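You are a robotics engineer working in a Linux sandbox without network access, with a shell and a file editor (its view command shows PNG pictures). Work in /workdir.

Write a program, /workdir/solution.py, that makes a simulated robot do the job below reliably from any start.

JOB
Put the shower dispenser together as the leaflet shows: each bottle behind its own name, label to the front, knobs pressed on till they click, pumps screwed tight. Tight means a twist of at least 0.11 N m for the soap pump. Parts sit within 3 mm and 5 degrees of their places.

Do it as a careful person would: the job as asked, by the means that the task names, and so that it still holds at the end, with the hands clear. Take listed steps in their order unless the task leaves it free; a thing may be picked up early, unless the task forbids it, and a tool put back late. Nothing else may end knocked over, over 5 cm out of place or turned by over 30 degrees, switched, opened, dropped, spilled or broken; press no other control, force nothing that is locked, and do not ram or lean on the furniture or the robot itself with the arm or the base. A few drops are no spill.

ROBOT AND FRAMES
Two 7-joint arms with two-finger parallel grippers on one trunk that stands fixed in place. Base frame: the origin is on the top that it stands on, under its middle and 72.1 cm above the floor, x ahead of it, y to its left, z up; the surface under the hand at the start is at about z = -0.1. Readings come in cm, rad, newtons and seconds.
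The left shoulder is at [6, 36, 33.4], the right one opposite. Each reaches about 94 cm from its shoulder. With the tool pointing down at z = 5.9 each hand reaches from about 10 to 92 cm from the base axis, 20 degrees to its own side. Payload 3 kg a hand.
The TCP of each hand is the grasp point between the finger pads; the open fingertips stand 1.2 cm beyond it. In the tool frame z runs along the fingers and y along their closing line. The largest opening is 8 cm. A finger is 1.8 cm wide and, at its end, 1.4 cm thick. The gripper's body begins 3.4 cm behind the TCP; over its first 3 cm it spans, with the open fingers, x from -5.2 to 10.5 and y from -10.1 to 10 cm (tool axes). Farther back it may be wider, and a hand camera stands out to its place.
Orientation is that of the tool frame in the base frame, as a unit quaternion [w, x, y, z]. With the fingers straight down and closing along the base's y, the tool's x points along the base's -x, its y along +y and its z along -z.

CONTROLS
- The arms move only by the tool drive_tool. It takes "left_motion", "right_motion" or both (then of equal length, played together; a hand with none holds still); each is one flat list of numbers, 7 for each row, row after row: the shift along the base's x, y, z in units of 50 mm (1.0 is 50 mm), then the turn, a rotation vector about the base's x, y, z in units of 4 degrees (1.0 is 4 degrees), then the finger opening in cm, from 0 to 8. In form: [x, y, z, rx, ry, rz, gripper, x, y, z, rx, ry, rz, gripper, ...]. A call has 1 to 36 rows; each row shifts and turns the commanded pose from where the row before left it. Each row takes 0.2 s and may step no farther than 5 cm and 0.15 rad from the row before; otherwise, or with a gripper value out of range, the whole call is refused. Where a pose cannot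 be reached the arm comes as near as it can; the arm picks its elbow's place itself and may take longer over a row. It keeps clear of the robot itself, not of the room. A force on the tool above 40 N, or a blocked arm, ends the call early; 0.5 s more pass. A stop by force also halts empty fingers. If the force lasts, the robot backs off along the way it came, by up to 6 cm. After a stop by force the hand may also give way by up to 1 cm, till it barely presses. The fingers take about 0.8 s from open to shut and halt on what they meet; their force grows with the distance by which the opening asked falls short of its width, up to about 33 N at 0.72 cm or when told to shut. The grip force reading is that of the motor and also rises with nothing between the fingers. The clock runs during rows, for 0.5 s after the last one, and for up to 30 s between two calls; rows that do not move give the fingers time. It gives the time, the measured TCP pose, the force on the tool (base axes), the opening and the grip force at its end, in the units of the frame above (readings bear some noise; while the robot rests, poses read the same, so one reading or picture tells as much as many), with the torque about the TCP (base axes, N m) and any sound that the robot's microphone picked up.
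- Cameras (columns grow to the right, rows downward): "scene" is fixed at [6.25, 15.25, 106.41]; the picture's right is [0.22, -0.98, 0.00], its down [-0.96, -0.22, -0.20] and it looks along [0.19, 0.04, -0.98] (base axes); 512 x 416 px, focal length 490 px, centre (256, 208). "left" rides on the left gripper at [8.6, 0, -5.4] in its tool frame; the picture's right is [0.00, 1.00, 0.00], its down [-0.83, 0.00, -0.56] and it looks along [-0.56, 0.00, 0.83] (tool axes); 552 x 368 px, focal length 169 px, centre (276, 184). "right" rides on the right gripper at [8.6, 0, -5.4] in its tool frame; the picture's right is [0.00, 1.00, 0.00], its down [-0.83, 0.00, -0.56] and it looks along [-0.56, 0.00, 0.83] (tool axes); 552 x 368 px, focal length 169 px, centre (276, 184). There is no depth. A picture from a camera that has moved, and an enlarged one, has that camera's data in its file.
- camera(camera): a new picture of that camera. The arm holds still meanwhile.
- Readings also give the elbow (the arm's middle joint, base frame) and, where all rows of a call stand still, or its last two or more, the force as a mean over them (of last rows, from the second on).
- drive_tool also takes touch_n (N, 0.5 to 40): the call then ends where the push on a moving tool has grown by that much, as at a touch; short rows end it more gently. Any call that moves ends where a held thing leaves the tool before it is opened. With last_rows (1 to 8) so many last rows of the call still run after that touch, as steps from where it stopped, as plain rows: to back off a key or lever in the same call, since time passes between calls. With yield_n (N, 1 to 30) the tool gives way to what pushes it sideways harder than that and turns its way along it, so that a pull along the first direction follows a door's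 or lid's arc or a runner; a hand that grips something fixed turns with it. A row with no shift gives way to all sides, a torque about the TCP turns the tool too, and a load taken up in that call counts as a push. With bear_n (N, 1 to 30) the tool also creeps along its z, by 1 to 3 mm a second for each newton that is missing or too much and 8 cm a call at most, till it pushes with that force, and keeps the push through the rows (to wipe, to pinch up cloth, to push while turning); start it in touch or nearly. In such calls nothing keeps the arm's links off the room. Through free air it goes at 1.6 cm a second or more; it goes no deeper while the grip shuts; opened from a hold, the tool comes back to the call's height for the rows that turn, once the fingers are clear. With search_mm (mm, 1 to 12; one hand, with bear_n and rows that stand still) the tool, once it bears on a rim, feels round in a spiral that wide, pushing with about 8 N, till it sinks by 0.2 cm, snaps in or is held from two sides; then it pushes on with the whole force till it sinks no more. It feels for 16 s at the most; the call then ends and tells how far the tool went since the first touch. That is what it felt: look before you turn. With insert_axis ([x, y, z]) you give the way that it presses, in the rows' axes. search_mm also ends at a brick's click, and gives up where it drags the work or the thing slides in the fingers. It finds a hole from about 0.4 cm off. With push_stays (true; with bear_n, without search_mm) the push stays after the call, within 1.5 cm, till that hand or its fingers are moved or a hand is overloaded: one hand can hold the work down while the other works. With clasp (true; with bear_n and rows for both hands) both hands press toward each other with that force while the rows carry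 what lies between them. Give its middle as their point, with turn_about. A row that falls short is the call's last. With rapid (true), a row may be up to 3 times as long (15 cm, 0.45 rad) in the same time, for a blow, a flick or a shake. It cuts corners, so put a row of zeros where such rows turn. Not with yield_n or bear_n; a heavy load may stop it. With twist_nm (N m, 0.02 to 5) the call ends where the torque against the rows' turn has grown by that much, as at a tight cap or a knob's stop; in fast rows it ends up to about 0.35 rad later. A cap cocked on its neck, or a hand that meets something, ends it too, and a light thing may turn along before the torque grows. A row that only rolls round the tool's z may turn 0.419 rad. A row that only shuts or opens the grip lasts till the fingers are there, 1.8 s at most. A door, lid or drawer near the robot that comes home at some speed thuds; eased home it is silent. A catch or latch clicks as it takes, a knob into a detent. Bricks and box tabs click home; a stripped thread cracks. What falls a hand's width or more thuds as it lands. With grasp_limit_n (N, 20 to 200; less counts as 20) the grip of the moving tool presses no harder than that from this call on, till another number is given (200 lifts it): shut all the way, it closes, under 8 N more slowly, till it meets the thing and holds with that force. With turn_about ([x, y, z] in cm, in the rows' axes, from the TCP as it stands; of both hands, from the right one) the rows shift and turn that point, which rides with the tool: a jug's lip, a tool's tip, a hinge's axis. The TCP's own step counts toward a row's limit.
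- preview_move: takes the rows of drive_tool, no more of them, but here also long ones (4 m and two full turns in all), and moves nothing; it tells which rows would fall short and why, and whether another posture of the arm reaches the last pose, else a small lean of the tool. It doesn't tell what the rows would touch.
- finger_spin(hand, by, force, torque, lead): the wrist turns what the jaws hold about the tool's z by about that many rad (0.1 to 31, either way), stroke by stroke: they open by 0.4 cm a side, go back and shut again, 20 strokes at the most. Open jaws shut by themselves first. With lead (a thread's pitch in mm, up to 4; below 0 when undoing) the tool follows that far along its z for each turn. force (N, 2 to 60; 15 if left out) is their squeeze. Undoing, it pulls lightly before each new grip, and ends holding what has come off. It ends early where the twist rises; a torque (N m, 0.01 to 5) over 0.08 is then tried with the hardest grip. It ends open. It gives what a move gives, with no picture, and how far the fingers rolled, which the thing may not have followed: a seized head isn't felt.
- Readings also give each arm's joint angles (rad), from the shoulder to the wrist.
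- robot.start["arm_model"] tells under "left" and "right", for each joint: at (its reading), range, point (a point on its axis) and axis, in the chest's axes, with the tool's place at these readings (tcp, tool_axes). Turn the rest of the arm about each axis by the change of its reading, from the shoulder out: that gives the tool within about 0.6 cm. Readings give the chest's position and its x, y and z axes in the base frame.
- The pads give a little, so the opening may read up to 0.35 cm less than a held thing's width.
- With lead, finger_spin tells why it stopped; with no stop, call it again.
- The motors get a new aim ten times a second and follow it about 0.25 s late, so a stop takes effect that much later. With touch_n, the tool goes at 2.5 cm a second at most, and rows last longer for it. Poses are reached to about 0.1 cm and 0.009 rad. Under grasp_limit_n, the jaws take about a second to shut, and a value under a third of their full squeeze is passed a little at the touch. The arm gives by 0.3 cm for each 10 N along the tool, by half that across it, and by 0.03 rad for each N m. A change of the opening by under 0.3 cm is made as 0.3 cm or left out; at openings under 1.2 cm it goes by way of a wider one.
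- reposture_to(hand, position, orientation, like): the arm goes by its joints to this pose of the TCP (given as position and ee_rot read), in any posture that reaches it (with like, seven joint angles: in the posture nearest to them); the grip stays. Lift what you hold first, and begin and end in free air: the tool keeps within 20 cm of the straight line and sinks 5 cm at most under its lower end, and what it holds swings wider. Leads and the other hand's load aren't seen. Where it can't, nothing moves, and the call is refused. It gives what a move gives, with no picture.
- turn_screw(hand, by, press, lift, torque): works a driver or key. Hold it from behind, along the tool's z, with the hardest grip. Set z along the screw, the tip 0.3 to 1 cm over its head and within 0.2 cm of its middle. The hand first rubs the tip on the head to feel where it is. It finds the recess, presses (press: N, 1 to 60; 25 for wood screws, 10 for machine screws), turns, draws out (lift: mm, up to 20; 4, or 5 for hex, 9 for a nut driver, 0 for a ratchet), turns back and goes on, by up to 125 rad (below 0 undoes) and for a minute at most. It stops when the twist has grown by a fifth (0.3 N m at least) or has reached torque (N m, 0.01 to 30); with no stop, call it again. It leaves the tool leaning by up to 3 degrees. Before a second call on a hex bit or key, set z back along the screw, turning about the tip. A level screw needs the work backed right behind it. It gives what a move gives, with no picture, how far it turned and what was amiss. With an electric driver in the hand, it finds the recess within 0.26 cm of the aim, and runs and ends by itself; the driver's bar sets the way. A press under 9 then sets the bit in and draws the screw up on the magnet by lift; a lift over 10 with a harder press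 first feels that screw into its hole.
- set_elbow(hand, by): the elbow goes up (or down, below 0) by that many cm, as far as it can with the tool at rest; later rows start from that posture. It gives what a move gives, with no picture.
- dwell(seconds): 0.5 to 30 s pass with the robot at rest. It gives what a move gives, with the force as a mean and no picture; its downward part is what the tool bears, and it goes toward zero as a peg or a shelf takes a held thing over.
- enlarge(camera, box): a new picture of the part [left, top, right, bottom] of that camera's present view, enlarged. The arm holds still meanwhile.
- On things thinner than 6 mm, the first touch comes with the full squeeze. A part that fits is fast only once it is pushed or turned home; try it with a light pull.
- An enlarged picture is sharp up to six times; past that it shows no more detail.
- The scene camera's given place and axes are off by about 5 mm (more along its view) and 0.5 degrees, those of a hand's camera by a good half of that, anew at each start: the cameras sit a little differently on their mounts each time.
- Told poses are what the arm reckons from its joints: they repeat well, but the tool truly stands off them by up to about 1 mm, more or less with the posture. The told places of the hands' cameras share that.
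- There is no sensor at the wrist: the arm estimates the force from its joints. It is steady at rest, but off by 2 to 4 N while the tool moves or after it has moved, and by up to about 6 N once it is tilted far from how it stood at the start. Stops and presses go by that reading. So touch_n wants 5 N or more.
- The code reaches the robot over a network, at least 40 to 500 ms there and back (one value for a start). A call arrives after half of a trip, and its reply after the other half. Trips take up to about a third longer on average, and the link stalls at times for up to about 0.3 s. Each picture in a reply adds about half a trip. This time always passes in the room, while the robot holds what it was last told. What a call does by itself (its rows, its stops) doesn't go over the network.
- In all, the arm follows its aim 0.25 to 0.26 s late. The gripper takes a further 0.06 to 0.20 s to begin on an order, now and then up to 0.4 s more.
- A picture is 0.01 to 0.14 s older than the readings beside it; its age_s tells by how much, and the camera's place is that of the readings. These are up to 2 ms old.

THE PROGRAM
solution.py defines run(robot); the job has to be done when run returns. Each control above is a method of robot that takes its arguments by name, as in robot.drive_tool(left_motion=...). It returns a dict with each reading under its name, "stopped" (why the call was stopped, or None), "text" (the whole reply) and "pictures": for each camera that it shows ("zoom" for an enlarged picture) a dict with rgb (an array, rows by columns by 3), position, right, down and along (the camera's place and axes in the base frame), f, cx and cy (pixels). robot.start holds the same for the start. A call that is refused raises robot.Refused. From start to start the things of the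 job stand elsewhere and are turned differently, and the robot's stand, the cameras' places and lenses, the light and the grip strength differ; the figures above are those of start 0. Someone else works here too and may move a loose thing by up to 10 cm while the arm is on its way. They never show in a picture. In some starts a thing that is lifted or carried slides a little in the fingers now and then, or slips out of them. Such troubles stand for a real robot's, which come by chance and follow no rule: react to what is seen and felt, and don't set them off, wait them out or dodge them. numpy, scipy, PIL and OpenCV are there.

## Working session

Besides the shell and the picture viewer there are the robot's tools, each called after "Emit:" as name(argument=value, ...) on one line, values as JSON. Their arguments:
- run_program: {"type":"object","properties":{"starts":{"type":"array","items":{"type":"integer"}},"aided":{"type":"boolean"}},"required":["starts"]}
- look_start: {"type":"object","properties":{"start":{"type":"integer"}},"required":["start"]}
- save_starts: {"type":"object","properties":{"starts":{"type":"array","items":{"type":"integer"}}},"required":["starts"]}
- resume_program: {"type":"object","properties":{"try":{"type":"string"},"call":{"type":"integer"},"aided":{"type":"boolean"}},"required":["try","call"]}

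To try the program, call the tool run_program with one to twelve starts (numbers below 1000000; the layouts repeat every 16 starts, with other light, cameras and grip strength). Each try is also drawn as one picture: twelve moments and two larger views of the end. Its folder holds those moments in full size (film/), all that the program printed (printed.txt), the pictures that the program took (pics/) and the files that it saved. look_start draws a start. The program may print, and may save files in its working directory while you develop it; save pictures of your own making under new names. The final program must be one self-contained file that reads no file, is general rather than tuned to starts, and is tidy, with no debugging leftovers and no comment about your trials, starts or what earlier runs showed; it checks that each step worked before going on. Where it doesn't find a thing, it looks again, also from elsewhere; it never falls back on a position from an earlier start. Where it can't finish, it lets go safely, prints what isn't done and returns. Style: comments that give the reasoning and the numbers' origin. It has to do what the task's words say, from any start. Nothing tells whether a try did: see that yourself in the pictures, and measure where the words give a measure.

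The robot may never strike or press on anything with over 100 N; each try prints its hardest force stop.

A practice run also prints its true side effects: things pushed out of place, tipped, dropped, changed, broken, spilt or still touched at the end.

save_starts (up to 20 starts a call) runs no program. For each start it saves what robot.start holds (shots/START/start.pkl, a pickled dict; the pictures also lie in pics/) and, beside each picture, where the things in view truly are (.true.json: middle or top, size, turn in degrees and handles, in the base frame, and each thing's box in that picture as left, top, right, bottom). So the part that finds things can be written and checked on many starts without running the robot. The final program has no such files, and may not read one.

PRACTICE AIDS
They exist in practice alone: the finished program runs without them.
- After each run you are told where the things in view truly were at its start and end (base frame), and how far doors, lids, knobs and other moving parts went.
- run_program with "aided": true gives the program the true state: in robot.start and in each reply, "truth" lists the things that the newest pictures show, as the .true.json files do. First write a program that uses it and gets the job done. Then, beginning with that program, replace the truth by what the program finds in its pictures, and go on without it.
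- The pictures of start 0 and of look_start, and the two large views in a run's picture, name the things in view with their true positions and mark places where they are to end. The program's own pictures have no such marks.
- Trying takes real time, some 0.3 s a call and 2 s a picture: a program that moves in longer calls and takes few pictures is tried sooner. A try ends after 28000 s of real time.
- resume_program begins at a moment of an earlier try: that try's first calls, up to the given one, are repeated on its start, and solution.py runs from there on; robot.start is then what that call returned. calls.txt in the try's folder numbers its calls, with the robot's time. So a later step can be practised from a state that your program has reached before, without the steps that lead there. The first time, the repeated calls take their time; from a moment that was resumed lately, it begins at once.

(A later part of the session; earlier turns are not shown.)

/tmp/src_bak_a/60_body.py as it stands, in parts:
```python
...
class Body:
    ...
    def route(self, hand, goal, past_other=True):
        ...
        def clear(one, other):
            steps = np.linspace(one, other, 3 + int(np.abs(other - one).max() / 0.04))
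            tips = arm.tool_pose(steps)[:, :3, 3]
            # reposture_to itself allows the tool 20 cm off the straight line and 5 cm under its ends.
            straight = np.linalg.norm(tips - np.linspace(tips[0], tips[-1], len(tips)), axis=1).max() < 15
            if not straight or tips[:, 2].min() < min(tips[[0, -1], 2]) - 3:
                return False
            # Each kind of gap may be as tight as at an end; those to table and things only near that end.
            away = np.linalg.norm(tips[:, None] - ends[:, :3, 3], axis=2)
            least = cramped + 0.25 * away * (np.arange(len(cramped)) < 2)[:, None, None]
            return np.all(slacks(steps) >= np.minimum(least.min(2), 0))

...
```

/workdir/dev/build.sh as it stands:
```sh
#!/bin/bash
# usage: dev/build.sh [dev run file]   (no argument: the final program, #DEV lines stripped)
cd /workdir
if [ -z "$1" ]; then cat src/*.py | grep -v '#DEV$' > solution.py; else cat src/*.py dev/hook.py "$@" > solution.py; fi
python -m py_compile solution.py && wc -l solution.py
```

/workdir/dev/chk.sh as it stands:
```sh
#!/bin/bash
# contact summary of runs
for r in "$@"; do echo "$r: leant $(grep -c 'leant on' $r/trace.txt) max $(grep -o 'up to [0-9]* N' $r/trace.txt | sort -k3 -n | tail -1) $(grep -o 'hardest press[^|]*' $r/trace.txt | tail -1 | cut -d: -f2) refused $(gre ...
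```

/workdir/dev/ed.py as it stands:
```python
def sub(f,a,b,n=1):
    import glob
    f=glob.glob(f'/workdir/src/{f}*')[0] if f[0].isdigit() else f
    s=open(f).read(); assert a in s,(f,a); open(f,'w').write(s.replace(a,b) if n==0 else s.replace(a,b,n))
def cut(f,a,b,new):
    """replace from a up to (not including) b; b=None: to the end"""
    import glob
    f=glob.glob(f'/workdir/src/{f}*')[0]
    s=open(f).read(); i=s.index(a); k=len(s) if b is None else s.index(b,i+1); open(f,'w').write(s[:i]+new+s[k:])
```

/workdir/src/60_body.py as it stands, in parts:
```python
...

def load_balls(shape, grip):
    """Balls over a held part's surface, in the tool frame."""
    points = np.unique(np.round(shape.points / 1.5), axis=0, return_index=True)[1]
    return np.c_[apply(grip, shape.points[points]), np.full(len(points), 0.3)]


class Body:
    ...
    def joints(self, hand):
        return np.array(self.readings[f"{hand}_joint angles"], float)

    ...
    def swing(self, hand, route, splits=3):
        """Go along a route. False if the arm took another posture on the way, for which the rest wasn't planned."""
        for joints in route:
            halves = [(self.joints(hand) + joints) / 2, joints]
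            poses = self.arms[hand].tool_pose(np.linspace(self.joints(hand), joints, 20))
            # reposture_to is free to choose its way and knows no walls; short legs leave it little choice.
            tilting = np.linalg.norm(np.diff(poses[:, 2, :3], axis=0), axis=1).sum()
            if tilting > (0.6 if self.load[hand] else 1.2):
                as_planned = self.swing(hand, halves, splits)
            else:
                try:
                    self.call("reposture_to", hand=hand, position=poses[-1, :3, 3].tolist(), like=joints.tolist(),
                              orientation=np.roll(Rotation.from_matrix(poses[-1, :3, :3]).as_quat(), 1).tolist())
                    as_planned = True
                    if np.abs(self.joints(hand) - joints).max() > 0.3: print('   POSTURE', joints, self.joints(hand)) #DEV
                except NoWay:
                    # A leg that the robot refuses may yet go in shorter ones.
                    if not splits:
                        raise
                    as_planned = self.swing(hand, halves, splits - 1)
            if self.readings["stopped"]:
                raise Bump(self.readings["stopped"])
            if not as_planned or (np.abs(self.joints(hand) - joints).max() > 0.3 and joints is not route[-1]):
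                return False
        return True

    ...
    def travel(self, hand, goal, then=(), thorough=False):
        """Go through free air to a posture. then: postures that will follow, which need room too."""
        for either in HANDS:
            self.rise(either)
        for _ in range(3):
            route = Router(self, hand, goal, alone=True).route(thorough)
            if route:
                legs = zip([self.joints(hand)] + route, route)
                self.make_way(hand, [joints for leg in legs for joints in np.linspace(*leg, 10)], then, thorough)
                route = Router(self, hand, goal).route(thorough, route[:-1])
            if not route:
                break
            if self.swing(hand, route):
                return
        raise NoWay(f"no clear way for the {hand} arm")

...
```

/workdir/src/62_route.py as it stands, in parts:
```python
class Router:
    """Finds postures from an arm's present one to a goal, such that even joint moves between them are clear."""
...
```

```bash
cd /workdir/dev && python - <<'EOF'
from ed import *
cut('60',"            # reposture_to is free to choose","                as_planned = self.swing(hand, halves, splits)\n",'''            # reposture_to is free to choose its way and knows no walls; short legs leave it little choice.
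            tilting = np.linalg.norm(np.diff(poses[:, 2, :3], axis=0), axis=1).sum()
            if max(tilting, *np.abs(joints - self.joints(hand))[1:6]) > 0.6 or bulge(poses[:, :3, 3]) > 6:
''')
sub('60','''def load_balls(shape, grip):''','''def bulge(points):
    """How far a path strays from an even, straight one between its ends."""
    return np.linalg.norm(points - np.linspace(points[0], points[-1], len(points)), axis=1).max()


def load_balls(shape, grip):''')
sub('62','''        straight = np.linalg.norm(tips - np.linspace(tips[0], tips[-1], len(tips)), axis=1).max() < 15
        return straight and tips''','''        return bulge(tips) < 15 and tips''')
sub('60','''        for _ in range(3):
            route = Router(self, hand, goal, alone=True)''','''        for _ in range(5):
            route = Router(self, hand, goal, alone=True)''')
EOF
cd ..; sed -n 284,315p src/60_body.py; for r in 2000 2004; do awk '{printf "%s:%.1f%s ", $1,$2-p,substr($4,1,1); p=$2} END {print ""}' runs/050_start$r/calls.txt | cut -c1-1500; done
```

```text
    # -- moves ----------------------------------------------------------------

    def swing(self, hand, route, splits=3):
        """Go along a route. False if the arm took another posture on the way, for which the rest wasn't planned."""
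        for joints in route:
            halves = [(self.joints(hand) + joints) / 2, joints]
            poses = self.arms[hand].tool_pose(np.linspace(self.joints(hand), joints, 20))
            # reposture_to is free to choose its way and knows no walls; short legs leave it little choice.
            tilting = np.linalg.norm(np.diff(poses[:, 2, :3], axis=0), axis=1).sum()
            if max(tilting, *np.abs(joints - self.joints(hand))[1:6]) > 0.6 or bulge(poses[:, :3, 3]) > 6:
                as_planned = self.swing(hand, halves, splits)
            else:
                try:
                    self.call("reposture_to", hand=hand, position=poses[-1, :3, 3].tolist(), like=joints.tolist(),
                              orientation=np.roll(Rotation.from_matrix(poses[-1, :3, :3]).as_quat(), 1).tolist())
                    as_planned = True
                    if np.abs(self.joints(hand) - joints).max() > 0.3: print('   POSTURE', joints, self.joints(hand)) #DEV
                except NoWay:
                    # A leg that the robot refuses may yet go in shorter ones.
                    if not splits:
                        raise
                    as_planned = self.swing(hand, halves, splits - 1)
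            if self.readings["stopped"]:
                raise Bump(self.readings["stopped"])
            if not as_planned or (np.abs(self.joints(hand) - joints).max() > 0.3 and joints is not route[-1]):
                return False
        return True

    def make_way(self, hand, passing, working, thorough):
        """Take the other arm away if it is near postures that this one will travel through or work in."""
        idle = other_than(hand)
        centres, radii = self.balls(hand, np.array([*passing, *working]))
1:3.3d 2:1.6r 3:1.3d 4:0.2c 5:2.3r 6:1.2d 7:0.2c 8:2.9r 9:1.2d 10:0.3c 11:1.9r 12:1.2d 13:0.3c 14:11.0r 15:2.0r 16:1.2d 17:0.2e 18:0.4e 19:0.4e 20:2.5r 21:1.3d 22:0.2e 23:0.4e 24:0.4e 25:0.3c 26:3.2r 27:4.3r 28:1.2d 29:0.2e 30:0.4e 31:0.4e 32:3.5r 33:2.2r 34:1.2d 35:0.2e 36:0.4e 37:0.4e 38:0.6c 39:14.0r 40:1.9r 41:0.2p 42:1.5d 43:1.3d 44:0.2c 45:7.2d 46:1.2d 47:0.2e 48:1.6d 49:1.5d 50:2.0d 51:1.3d 52:2.3d 53:1.3d 54:0.2e 55:3.1r 56:2.1r 57:4.0r 58:1.7r 59:0.2p 60:7.3d 61:2.0d 62:1.2d 63:0.3e 64:2.1d 65:1.2d 66:0.3e 67:1.5d 68:1.3d 69:1.4d 70:2.7d 71:3.2d 72:0.9d 73:3.1d 74:2.9d 75:1.0d 76:2.1d 77:1.7d 78:2.4d 79:2.2d 80:2.1r 81:3.8r 82:3.9r 83:1.5d 84:1.2d 85:0.3e 86:0.5e 87:3.4r 88:3.1r 89:0.2p 90:1.9d 91:1.2d 92:0.2c 93:6.6d 94:1.2d 95:0.2e 96:1.6d 97:2.1d 98:1.8d 99:2.0d 100:1.9d 101:1.2d 102:0.3e 103:2.8r 104:0.3p 105:8.5d 106:1.2d 107:0.2e 108:0.6e 109:1.5d 110:1.3d 111:1.3d 112:4.4d 113:1.9d 114:2.8d 115:2.4d 116:1.7r 117:1.5d 118:1.2d 119:0.3e 120:0.5e 121:4.9r 122:0.9d 123:1.3d 124:0.2e 125:4.8r 126:0.2p 127:1.3d 128:1.2d 129:0.2c 130:6.6d 131:1.2d 132:0.2e 133:1.7d 134:2.2d 135:1.7d 136:2.0d 137:2.1d 138:1.2d 139:0.2e 140:2.7r 141:0.3p 142:7.7d 143:1.2d 144:0.3e 145:0.5e 146:1.5d 147:1.3d 148:4.3d 149:1.7d 150:2.7d 151:2.4d 152:3.4r 153:1.7d 154:1.2d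 155:0.2e 156:0.6e 157:4.6r 158:1.0d 159:1.2d 160:0.2e 161:7.4r 162:0.9d 163:1.2d 164:0.3e 165:2.9r 166:0.3p 167:1.3d 168:1.2d 169:0.2c 170:6.6d 171:1.2d 172:0.2e 173:1.7d 174:2.1d 175:1.8d 176:2.0d 177:2.0d 178:1.3d 179:
1:4.3d 2:1.8r 3:1.3d 4:0.3c 5:2.5r 6:2.5r 7:1.4d 8:0.3c 9:2.5r 10:1.4d 11:0.3c 12:2.7r 13:1.3d 14:0.3c 15:10.1r 16:1.3d 17:0.3e 18:0.5e 19:0.5e 20:2.3r 21:3.4r 22:1.3d 23:0.3e 24:0.6e 25:0.5e 26:0.5c 27:3.9r 28:2.1r 29:1.3d 30:0.3e 31:0.5e 32:0.6e 33:2.8r 34:1.5d 35:0.3e 36:0.5e 37:0.5e 38:0.5c 39:14.6r 40:3.0r 41:2.1r 42:0.3p 43:1.7d 44:1.3d 45:0.3c 46:4.0d 47:5.2d 48:1.4d 49:0.3e 50:1.7d 51:1.7d 52:2.2d 53:1.4d 54:1.1d 55:1.8d 56:1.7d 57:1.3d 58:0.3e 59:0.6c 60:6.6d 61:7.4r 62:1.5r 63:1.5r 64:1.6r 65:1.5r 66:2.6r 67:3.5r 68:0.3p 69:4.9d 70:5.1d 71:4.0r 72:2.6r 73:1.8r 74:3.1r 75:1.3d 76:0.4c 77:0.5e 78:0.5c 79:7.4r 80:3.1r 81:3.0r 82:1.5r 83:0.3p 84:6.7d 85:1.3d 86:0.3e 87:0.6c 88:3.0d 89:6.6r 90:1.6r 91:0.3p 92:7.3d 93:1.3d 94:0.3e 95:1.8d 96:1.5d 97:1.4d 98:2.4d 99:1.8d 100:1.4d 101:2.2d 102:3.9r 103:2.6r 104:3.5r 105:0.3p 106:1.6d 107:1.4d 108:0.3c 109:7.4d 110:1.4d 111:0.3e 112:1.8d 113:1.6d 114:2.2d 115:1.6d 116:1.0d 117:2.2d 118:1.3d 119:0.3e 120:3.1r 121:0.3p 122:6.5d 123:2.4d 124:1.4d 125:0.3e 126:2.7d 127:1.3d 128:0.3e 129:1.7d 130:1.5d 131:1.4d 132:2.8d 133:3.7d 134:1.1d 135:2.6d 136:3.1d 137:1.0d 138:2.1d 139:1.8d 140:2.4d 141:2.0d 142:2.3r 143:1.5d 144:1.3d 145:0.3e 146:0.7e 147:3.2r 148:3.4r 149:1.6d 150:1.4d 151:0.3e 152:2.5r 153:0.3p 154:2.0d 155:1.3d 156:0.3c 157:6.7d 158:1.3d 159:0.4e 160:1.7d 161:2.2d 162:1.8d 163:2.1d 164:2.0d 165:1.3d 166:0.4e 167:3.0r 168:0.3p 169:7.9d 170:1.3d 171:0.3e 172:0.7e 173:1.6d 174:1.4d 175:1.4d 176:4.3d 177:1.8d 178:2.8d 179:
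```

```bash
cd /workdir && dev/build.sh dev/r0.py
```

```text
3068 solution.py
```

Emit:
run_program(starts=[2000,2004,2011,2012,2013,2014,2015], aided=true)

```text
start 2000: the program ran to its end; ended at 1115 s after 618 calls; force stops 0; side effects: none; picture: runs/058_start2000/film.png
truly, at the start (base frame, cm): dispenser caddy middle [39.4, 28.3, 6.0], turned -102.0 degrees; drip dish middle [16.3, 7.1, 0.7], turned -77.0 degrees; shampoo bottle middle [28.1, 55.7, 5.9], turned -43.0 degrees; conditioner bottle middle [14.3, 57.1, 5.9], turned -129.0 degrees; body wash bottle middle [28.8, 44.9, 5.9], turned -89.0 degrees; locking bar middle [37.1, 56.2, 1.3], turned -84.0 degrees; lock knob middle [23.1, 6.1, 1.0], turned -102.0 degrees; lock knob middle [36.1, -1.5, 1.0], turned -98.0 degrees; soap pump middle [41.9, 6.4, 7.2], turned -84.0 degrees; soap pump middle [42.6, -0.5, 7.2], turned -84.0 degrees; soap pump middle [43.3, -7.5, 7.2], turned -84.0 degrees; leaflet middle [59.0, 33.9, 13.2], turned -85.0 degrees
truly, at the end (base frame, cm): dispenser caddy middle [39.4, 28.3, 6.0], turned -102.0 degrees; drip dish middle [36.7, 28.9, 1.5], turned 78.0 degrees; shampoo bottle middle [43.0, 34.5, 6.7], turned -103.0 degrees; conditioner bottle middle [41.6, 27.9, 6.7], turned -103.0 degrees; body wash bottle middle [40.2, 21.2, 6.7], turned -103.0 degrees; locking bar middle [41.6, 27.9, 10.2], turned -102.0 degrees; lock knob middle [43.8, 38.4, 11.6], turned -25.0 degrees; lock knob middle [39.4, 17.3, 11.6], turned -54.0 degrees; soap pump middle [39.2, 21.4, 8.7], turned -103.0 degrees; soap pump middle [40.6, 28.1, 8.7], turned -102.0 degrees; soap pump middle [42.0, 34.7, 8.7], turned -102.0 degrees; leaflet middle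 [59.0, 33.9, 13.2], turned -85.0 degrees
drip dish: the drip dish is not where it was
The dispenser is put together.

start 2004: the program ran to its end; ended at 1123 s after 596 calls; force stops 0; side effects: none; picture: runs/058_start2004/film.png
truly, at the start (base frame, cm): dispenser caddy middle [39.7, -20.9, 5.2], turned -63.0 degrees; drip dish middle [21.3, -45.5, -0.1], turned -73.0 degrees; shampoo bottle middle [31.1, 10.2, 5.1], turned -77.0 degrees; conditioner bottle middle [19.7, 11.1, 5.1], turned -118.0 degrees; body wash bottle middle [22.7, -3.3, 5.1], turned -79.0 degrees; locking bar middle [44.3, 10.0, 0.5], turned -96.0 degrees; lock knob middle [23.1, -30.2, 0.2], turned -125.0 degrees; lock knob middle [29.9, -47.1, 0.2], turned -107.0 degrees; soap pump middle [39.5, -40.5, 6.4], turned -95.0 degrees; soap pump middle [38.8, -47.5, 6.4], turned -95.0 degrees; soap pump middle [38.2, -54.5, 6.4], turned -95.0 degrees; leaflet middle [63.5, -32.3, 12.4], turned -95.0 degrees
truly, at the end (base frame, cm): dispenser caddy middle [39.7, -20.9, 5.2], turned -63.0 degrees; drip dish middle [37.3, -22.2, 0.7], turned 116.0 degrees; shampoo bottle middle [38.7, -13.8, 5.9], turned -65.0 degrees; conditioner bottle middle [41.8, -19.9, 5.9], turned -65.0 degrees; body wash bottle middle [44.8, -25.9, 5.9], turned -65.0 degrees; locking bar middle [41.8, -19.9, 9.4], turned 117.0 degrees; lock knob middle [46.6, -29.5, 10.8], turned 170.0 degrees; lock knob middle [36.9, -10.2, 10.8], turned -53.0 degrees; soap pump middle [37.8, -14.2, 7.9], turned -64.0 degrees; soap pump middle [40.9, -20.3, 7.9], turned -64.0 degrees; soap pump middle [43.9, -26.4, 7.9], turned -64.0 degrees; leaflet middle [63.5, -32.3, 12.4], turned -95.0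 degrees
The dispenser is put together.

start 2011: the program ran to its end; ended at 1391 s after 723 calls; force stops 0; side effects: none; picture: runs/058_start2011/film.png
truly, at the start (base frame, cm): dispenser caddy middle [35.6, -16.7, 5.7], turned -96.0 degrees; drip dish middle [18.8, -31.8, 0.5], turned -110.0 degrees; shampoo bottle middle [20.5, -1.0, 5.7], turned -90.0 degrees; conditioner bottle middle [34.8, 9.1, 5.7], turned -86.0 degrees; body wash bottle middle [28.0, 1.5, 5.7], turned -79.0 degrees; locking bar middle [43.1, 9.4, 1.0], turned -93.0 degrees; lock knob middle [28.3, -39.8, 0.7], turned -87.0 degrees; lock knob middle [26.5, -48.6, 0.7], turned -60.0 degrees; soap pump middle [40.8, -40.6, 7.0], turned -93.0 degrees; soap pump middle [40.4, -47.6, 7.0], turned -93.0 degrees; soap pump middle [40.1, -54.6, 7.0], turned -93.0 degrees; leaflet middle [56.0, -23.5, 13.0], turned -93.0 degrees
truly, at the end (base frame, cm): dispenser caddy middle [35.6, -16.7, 5.7], turned -96.0 degrees; drip dish middle [32.8, -16.4, 1.3], turned -96.0 degrees; shampoo bottle middle [38.5, -10.2, 6.5], turned -98.0 degrees; conditioner bottle middle [37.8, -17.0, 6.5], turned -98.0 degrees; body wash bottle middle [37.1, -23.7, 6.5], turned -98.0 degrees; locking bar middle [37.7, -16.9, 10.0], turned -96.0 degrees; lock knob middle [36.6, -27.7, 11.4], turned -97.0 degrees; lock knob middle [39.0, -6.2, 11.4], turned 50.0 degrees; soap pump middle [37.6, -10.1, 8.5], turned -97.0 degrees; soap pump middle [36.8, -16.9, 8.5], turned -96.0 degrees; soap pump middle [36.1, -23.6, 8.5], turned -96.0 degrees; leaflet middle [56.0, -23.5, 13.0], turned -93.0 degrees
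drip dish: the drip dish has slid in the fingers, so its way is planned anew
body wash bottle: the body wash bottle slipped out of the fingers
locking bar: the locking bar slipped out of the fingers
second knob: the second knob is not where it was
The dispenser is put together.

start 2012: the program ran to its end; ended at 1154 s after 678 calls; force stops 0; side effects: none; picture: runs/058_start2012/film.png
truly, at the start (base frame, cm): dispenser caddy middle [38.9, -13.1, 5.6], turned -110.0 degrees; drip dish middle [19.8, -33.3, 0.3], turned -58.0 degrees; shampoo bottle middle [18.7, 4.0, 5.5], turned -109.0 degrees; conditioner bottle middle [35.6, 21.9, 5.5], turned -112.0 degrees; body wash bottle middle [29.0, 9.6, 5.5], turned -81.0 degrees; locking bar middle [43.1, 14.1, 0.9], turned -87.0 degrees; lock knob middle [29.3, -32.0, 0.6], turned -92.0 degrees; lock knob middle [23.5, -45.7, 0.6], turned -107.0 degrees; soap pump middle [42.8, -36.4, 6.8], turned -90.0 degrees; soap pump middle [42.8, -43.4, 6.8], turned -90.0 degrees; soap pump middle [42.9, -50.4, 6.8], turned -90.0 degrees; leaflet middle [66.3, -13.4, 12.8], turned -87.0 degrees
truly, at the end (base frame, cm): dispenser caddy middle [38.9, -13.1, 5.6], turned -110.0 degrees; drip dish middle [36.2, -12.2, 1.1], turned -110.0 degrees; shampoo bottle middle [43.3, -7.5, 6.3], turned -111.0 degrees; conditioner bottle middle [41.0, -13.9, 6.3], turned -111.0 degrees; body wash bottle middle [38.7, -20.3, 6.3], turned -111.0 degrees; locking bar middle [41.0, -13.9, 9.8], turned -110.0 degrees; lock knob middle [44.6, -3.7, 11.2], turned -49.0 degrees; lock knob middle [37.4, -24.0, 11.2], turned -105.0 degrees; soap pump middle [40.1, -13.5, 8.3], turned -111.0 degrees; soap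 pump middle [37.8, -19.9, 8.3], turned -110.0 degrees; soap pump middle [42.4, -7.1, 8.3], turned -110.0 degrees; leaflet middle [66.3, -13.4, 12.8], turned -87.0 degrees
drip dish: the drip dish slipped out of the fingers
The dispenser is put together.

start 2013: the program ran to its end; ended at 1099 s after 595 calls; force stops 0; side effects: none; picture: runs/058_start2013/film.png
truly, at the start (base frame, cm): dispenser caddy middle [32.2, -19.0, 5.2], turned -80.0 degrees; drip dish middle [21.5, -50.3, 0.0], turned -104.0 degrees; shampoo bottle middle [27.9, 7.9, 5.2], turned -99.0 degrees; conditioner bottle middle [15.4, 7.2, 5.2], turned -127.0 degrees; body wash bottle middle [17.2, -11.4, 5.2], turned -60.0 degrees; locking bar middle [37.3, 8.7, 0.5], turned -92.0 degrees; lock knob middle [32.3, -35.0, 0.2], turned -100.0 degrees; lock knob middle [28.6, -39.1, 0.2], turned -105.0 degrees; soap pump middle [40.5, -41.4, 6.5], turned -87.0 degrees; soap pump middle [40.9, -48.4, 6.5], turned -87.0 degrees; soap pump middle [41.3, -55.4, 6.5], turned -87.0 degrees; leaflet middle [62.1, -29.9, 12.5], turned -81.0 degrees
truly, at the end (base frame, cm): dispenser caddy middle [32.2, -19.0, 5.2], turned -80.0 degrees; drip dish middle [29.4, -19.6, 0.8], turned 100.0 degrees; shampoo bottle middle [33.2, -11.9, 6.0], turned -81.0 degrees; conditioner bottle middle [34.4, -18.6, 6.0], turned -81.0 degrees; body wash bottle middle [35.6, -25.3, 6.0], turned -81.0 degrees; locking bar middle [34.4, -18.7, 9.4], turned -79.0 degrees; lock knob middle [36.3, -29.3, 10.9], turned -59.0 degrees; lock knob middle [32.5, -8.0, 10.9], turned -97.0 degrees; soap pump middle [32.2, -12.1, 8.0], turned -80.0 degrees; soap pump middle [33.4, -18.8, 8.0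], turned -80.0 degrees; soap pump middle [34.6, -25.5, 8.0], turned -81.0 degrees; leaflet middle [62.1, -29.9, 12.5], turned -81.0 degrees
The dispenser is put together.

start 2014: the program ran to its end; ended at 1087 s after 576 calls; force stops 1, the hardest at 40 N; side effects: none; picture: runs/058_start2014/film.png
truly, at the start (base frame, cm): dispenser caddy middle [30.4, -16.5, 5.2], turned -78.0 degrees; drip dish middle [24.1, -45.7, 0.0], turned -69.0 degrees; shampoo bottle middle [12.2, 6.1, 5.2], turned -87.0 degrees; conditioner bottle middle [24.3, 13.7, 5.2], turned -66.0 degrees; body wash bottle middle [13.9, -4.0, 5.2], turned -85.0 degrees; locking bar middle [37.1, 14.1, 0.5], turned -80.0 degrees; lock knob middle [30.3, -32.2, 0.2], turned -77.0 degrees; lock knob middle [34.7, -49.1, 0.2], turned -88.0 degrees; soap pump middle [41.5, -36.6, 6.5], turned -85.0 degrees; soap pump middle [42.2, -43.6, 6.5], turned -85.0 degrees; soap pump middle [42.8, -50.6, 6.5], turned -85.0 degrees; leaflet middle [60.3, -3.1, 12.5], turned -90.0 degrees
truly, at the end (base frame, cm): dispenser caddy middle [30.3, -16.5, 5.2], turned -79.0 degrees; drip dish middle [27.6, -17.2, 0.8], turned 101.0 degrees; shampoo bottle middle [31.1, -9.4, 6.0], turned -80.0 degrees; conditioner bottle middle [32.5, -16.1, 6.0], turned -80.0 degrees; body wash bottle middle [33.9, -22.8, 6.0], turned -80.0 degrees; locking bar middle [32.5, -16.2, 9.5], turned -79.0 degrees; lock knob middle [34.7, -26.7, 10.9], turned -123.0 degrees; lock knob middle [30.4, -5.5, 10.9], turned 99.0 degrees; soap pump middle [30.2, -9.6, 8.0], turned -79.0 degrees; soap pump middle [31.5, -16.3, 8.0], turned -78.0 degrees; soap pump middle [32.9, -23.0, 8.0], turned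 -79.0 degrees; leaflet middle [60.3, -3.1, 12.5], turned -90.0 degrees
The dispenser is put together.

start 2015: the program ran to its end; ended at 1130 s after 603 calls; force stops 0; side effects: none; picture: runs/058_start2015/film.png
truly, at the start (base frame, cm): dispenser caddy middle [42.8, -18.6, 5.9], turned -58.0 degrees; drip dish middle [23.1, -40.3, 0.6], turned -88.0 degrees; shampoo bottle middle [13.4, -1.0, 5.8], turned -42.0 degrees; conditioner bottle middle [21.4, 11.2, 5.8], turned -82.0 degrees; body wash bottle middle [17.6, -14.1, 5.8], turned -54.0 degrees; locking bar middle [39.0, 8.3, 1.2], turned -84.0 degrees; lock knob middle [35.7, -43.6, 0.9], turned -74.0 degrees; lock knob middle [39.5, -53.0, 0.9], turned -96.0 degrees; soap pump middle [44.4, -41.4, 7.1], turned -84.0 degrees; soap pump middle [45.2, -48.4, 7.1], turned -84.0 degrees; soap pump middle [45.9, -55.3, 7.1], turned -84.0 degrees; leaflet middle [66.3, -21.1, 13.1], turned -83.0 degrees
truly, at the end (base frame, cm): dispenser caddy middle [42.8, -18.6, 5.9], turned -58.0 degrees; drip dish middle [40.5, -20.1, 1.4], turned -58.0 degrees; shampoo bottle middle [41.2, -11.7, 6.6], turned -60.0 degrees; conditioner bottle middle [44.7, -17.4, 6.6], turned -60.0 degrees; body wash bottle middle [48.3, -23.2, 6.6], turned -60.0 degrees; locking bar middle [44.7, -17.4, 10.1], turned -58.0 degrees; lock knob middle [50.4, -26.6, 11.5], turned 24.0 degrees; lock knob middle [39.0, -8.3, 11.5], turned 52.0 degrees; soap pump middle [40.3, -12.2, 8.6], turned -59.0 degrees; soap pump middle [43.9, -17.9, 8.6], turned -59.0 degrees; soap pump middle [47.5, -23.7, 8.6], turned -59.0 degrees; leaflet middle [66.3, -21.1, 13.1], turned -83.0 degrees
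The dispenser is put together.
```

```bash
cd /workdir; dev/chk.sh runs/058*; grep -n -B4 -A3 "passed its limit" runs/058_start2014/trace.txt | cut -c1-420; grep -h "hardest press" runs/058*/trace.txt | sed 's/.*\(hardest press[^|]*\).*/\1/' | sort | uniq -c | sort -rn | head
```

```text
runs/058_start2000: leant 0 max   refused 0 posture 1 felt 1 beside 0 heard  2 snap  cpu 59.
runs/058_start2004: leant 0 max   refused 0 posture 0 felt 0 beside 3 heard  2 snap  cpu 57.
runs/058_start2011: leant 0 max   refused 0 posture 0 felt 0 beside 0 heard  2 snap  cpu 96.
runs/058_start2012: leant 0 max   refused 0 posture 1 felt 0 beside 0 heard  2 snap 1 thud  cpu 90.
runs/058_start2013: leant 0 max   refused 0 posture 0 felt 0 beside 0 heard  2 snap  cpu 58.
runs/058_start2014: leant 0 max   refused 0 posture 0 felt 1 beside 0 heard  1 snap 1 snap  cpu 81.
runs/058_start2015: leant 0 max   refused 0 posture 1 felt 0 beside 1 heard  2 snap  cpu 53.
88-72 131.2 drive_tool {'right_motion': ([0.02, -0.04, -0.05, -0.13, -0.02, -0.15], 3, 0.0)} -> [25.36, -17.22, 5.58] F [0.6, -0.4, -1.0] M [0.1, -0.01, 0.15] w 0.21 29.2 
89-73 134.0 drive_tool {'right_motion': ([0.0, 0.0, -2.85, 0.0, 0.0, 0.0], 10, 0.0), 'touch_n': 7.0} -> [25.33, -17.19, 2.65] F [-0.7, -0.8, 0.1] M [0.16, -0.2, 0.26] w 0.21 29.1 
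90-74 137.0 drive_tool {'right_motion': ([0.88, 0.19, 0.0, 0.0, 0.0, 0.0], 15, 0.0), 'touch_n': 6.0} -> [25.78, -17.18, 2.64] F [-0.9, -0.3, -2.0] M [-0.11, -0.09, 0.25] w 0.21 28.8 stopped in row 11 (right hand): the force on the tool changed by as much as was asked; the commanded pose now lies on the row's line, as far along as the tool got
91-75 138.0 drive_tool {'right_motion': ([-0.06, -0.01, -0.0, 0.0, 0.0, 0.0], 1, 0.0)} -> [25.7, -17.17, 2.62] F [0.9, 0.1, -1.8] M [-0.13, -0.07, 0.01] w 0.21 28.7 
92:76 140.1 drive_tool {'right_motion': ([0.0, 0.0, -1.24, 0.0, 0.0, 0.0], 13, 0.0), 'touch_n': 7.0} -> [25.75, -17.14, 2.22] F [1.1, -1.7, -0.1] M [0.14, -0.16, 0.2] w 0.23 28.9 stopped in row 8 (right hand): the force on the tool passed its limit at 40 N (the readings are from after the stop); the commanded pose is now the measured one
93-77 143.4 drive_tool {'right_motion': ([0.19, -0.88, -0.0, 0.0, 0.0, 0.0], 15, 0.0), 'touch_n': 6.0} -> [25.84, -17.58, 2.25] F [0.5, 0.0, 0.4] M [0.18, 0.06, 0.06] w 0.23 29.0 stopped in row 13 (right hand): the force on the tool changed by as much as was asked; the commanded pose now lies on the row's line, as far along as the tool got
94-78 144.3 drive_tool {'right_motion': ([-0.01, 0.06, 0.0, 0.0, 0.0, 0.0], 1, 0.0)} -> [25.85, -17.58, 2.25] F [0.6, -0.2, 0.4] M [0.17, 0.05, 0.08] w 0.23 29.1 
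95-79 146.1 drive_tool {'right_motion': ([0.0, 0.0, -0.87, 0.0, 0.0, 0.0], 9, 0.0), 'touch_n': 7.0} -> [25.85, -17.52, 2.02] F [1.0, 0.1, 1.3] M [0.1, 0.06, 0.11] w 0.23 28.8 stopped in row 5 (right hand): the force on the tool changed by as much as was asked; the commanded pose now lies on the row's line, as far along as the tool got
```

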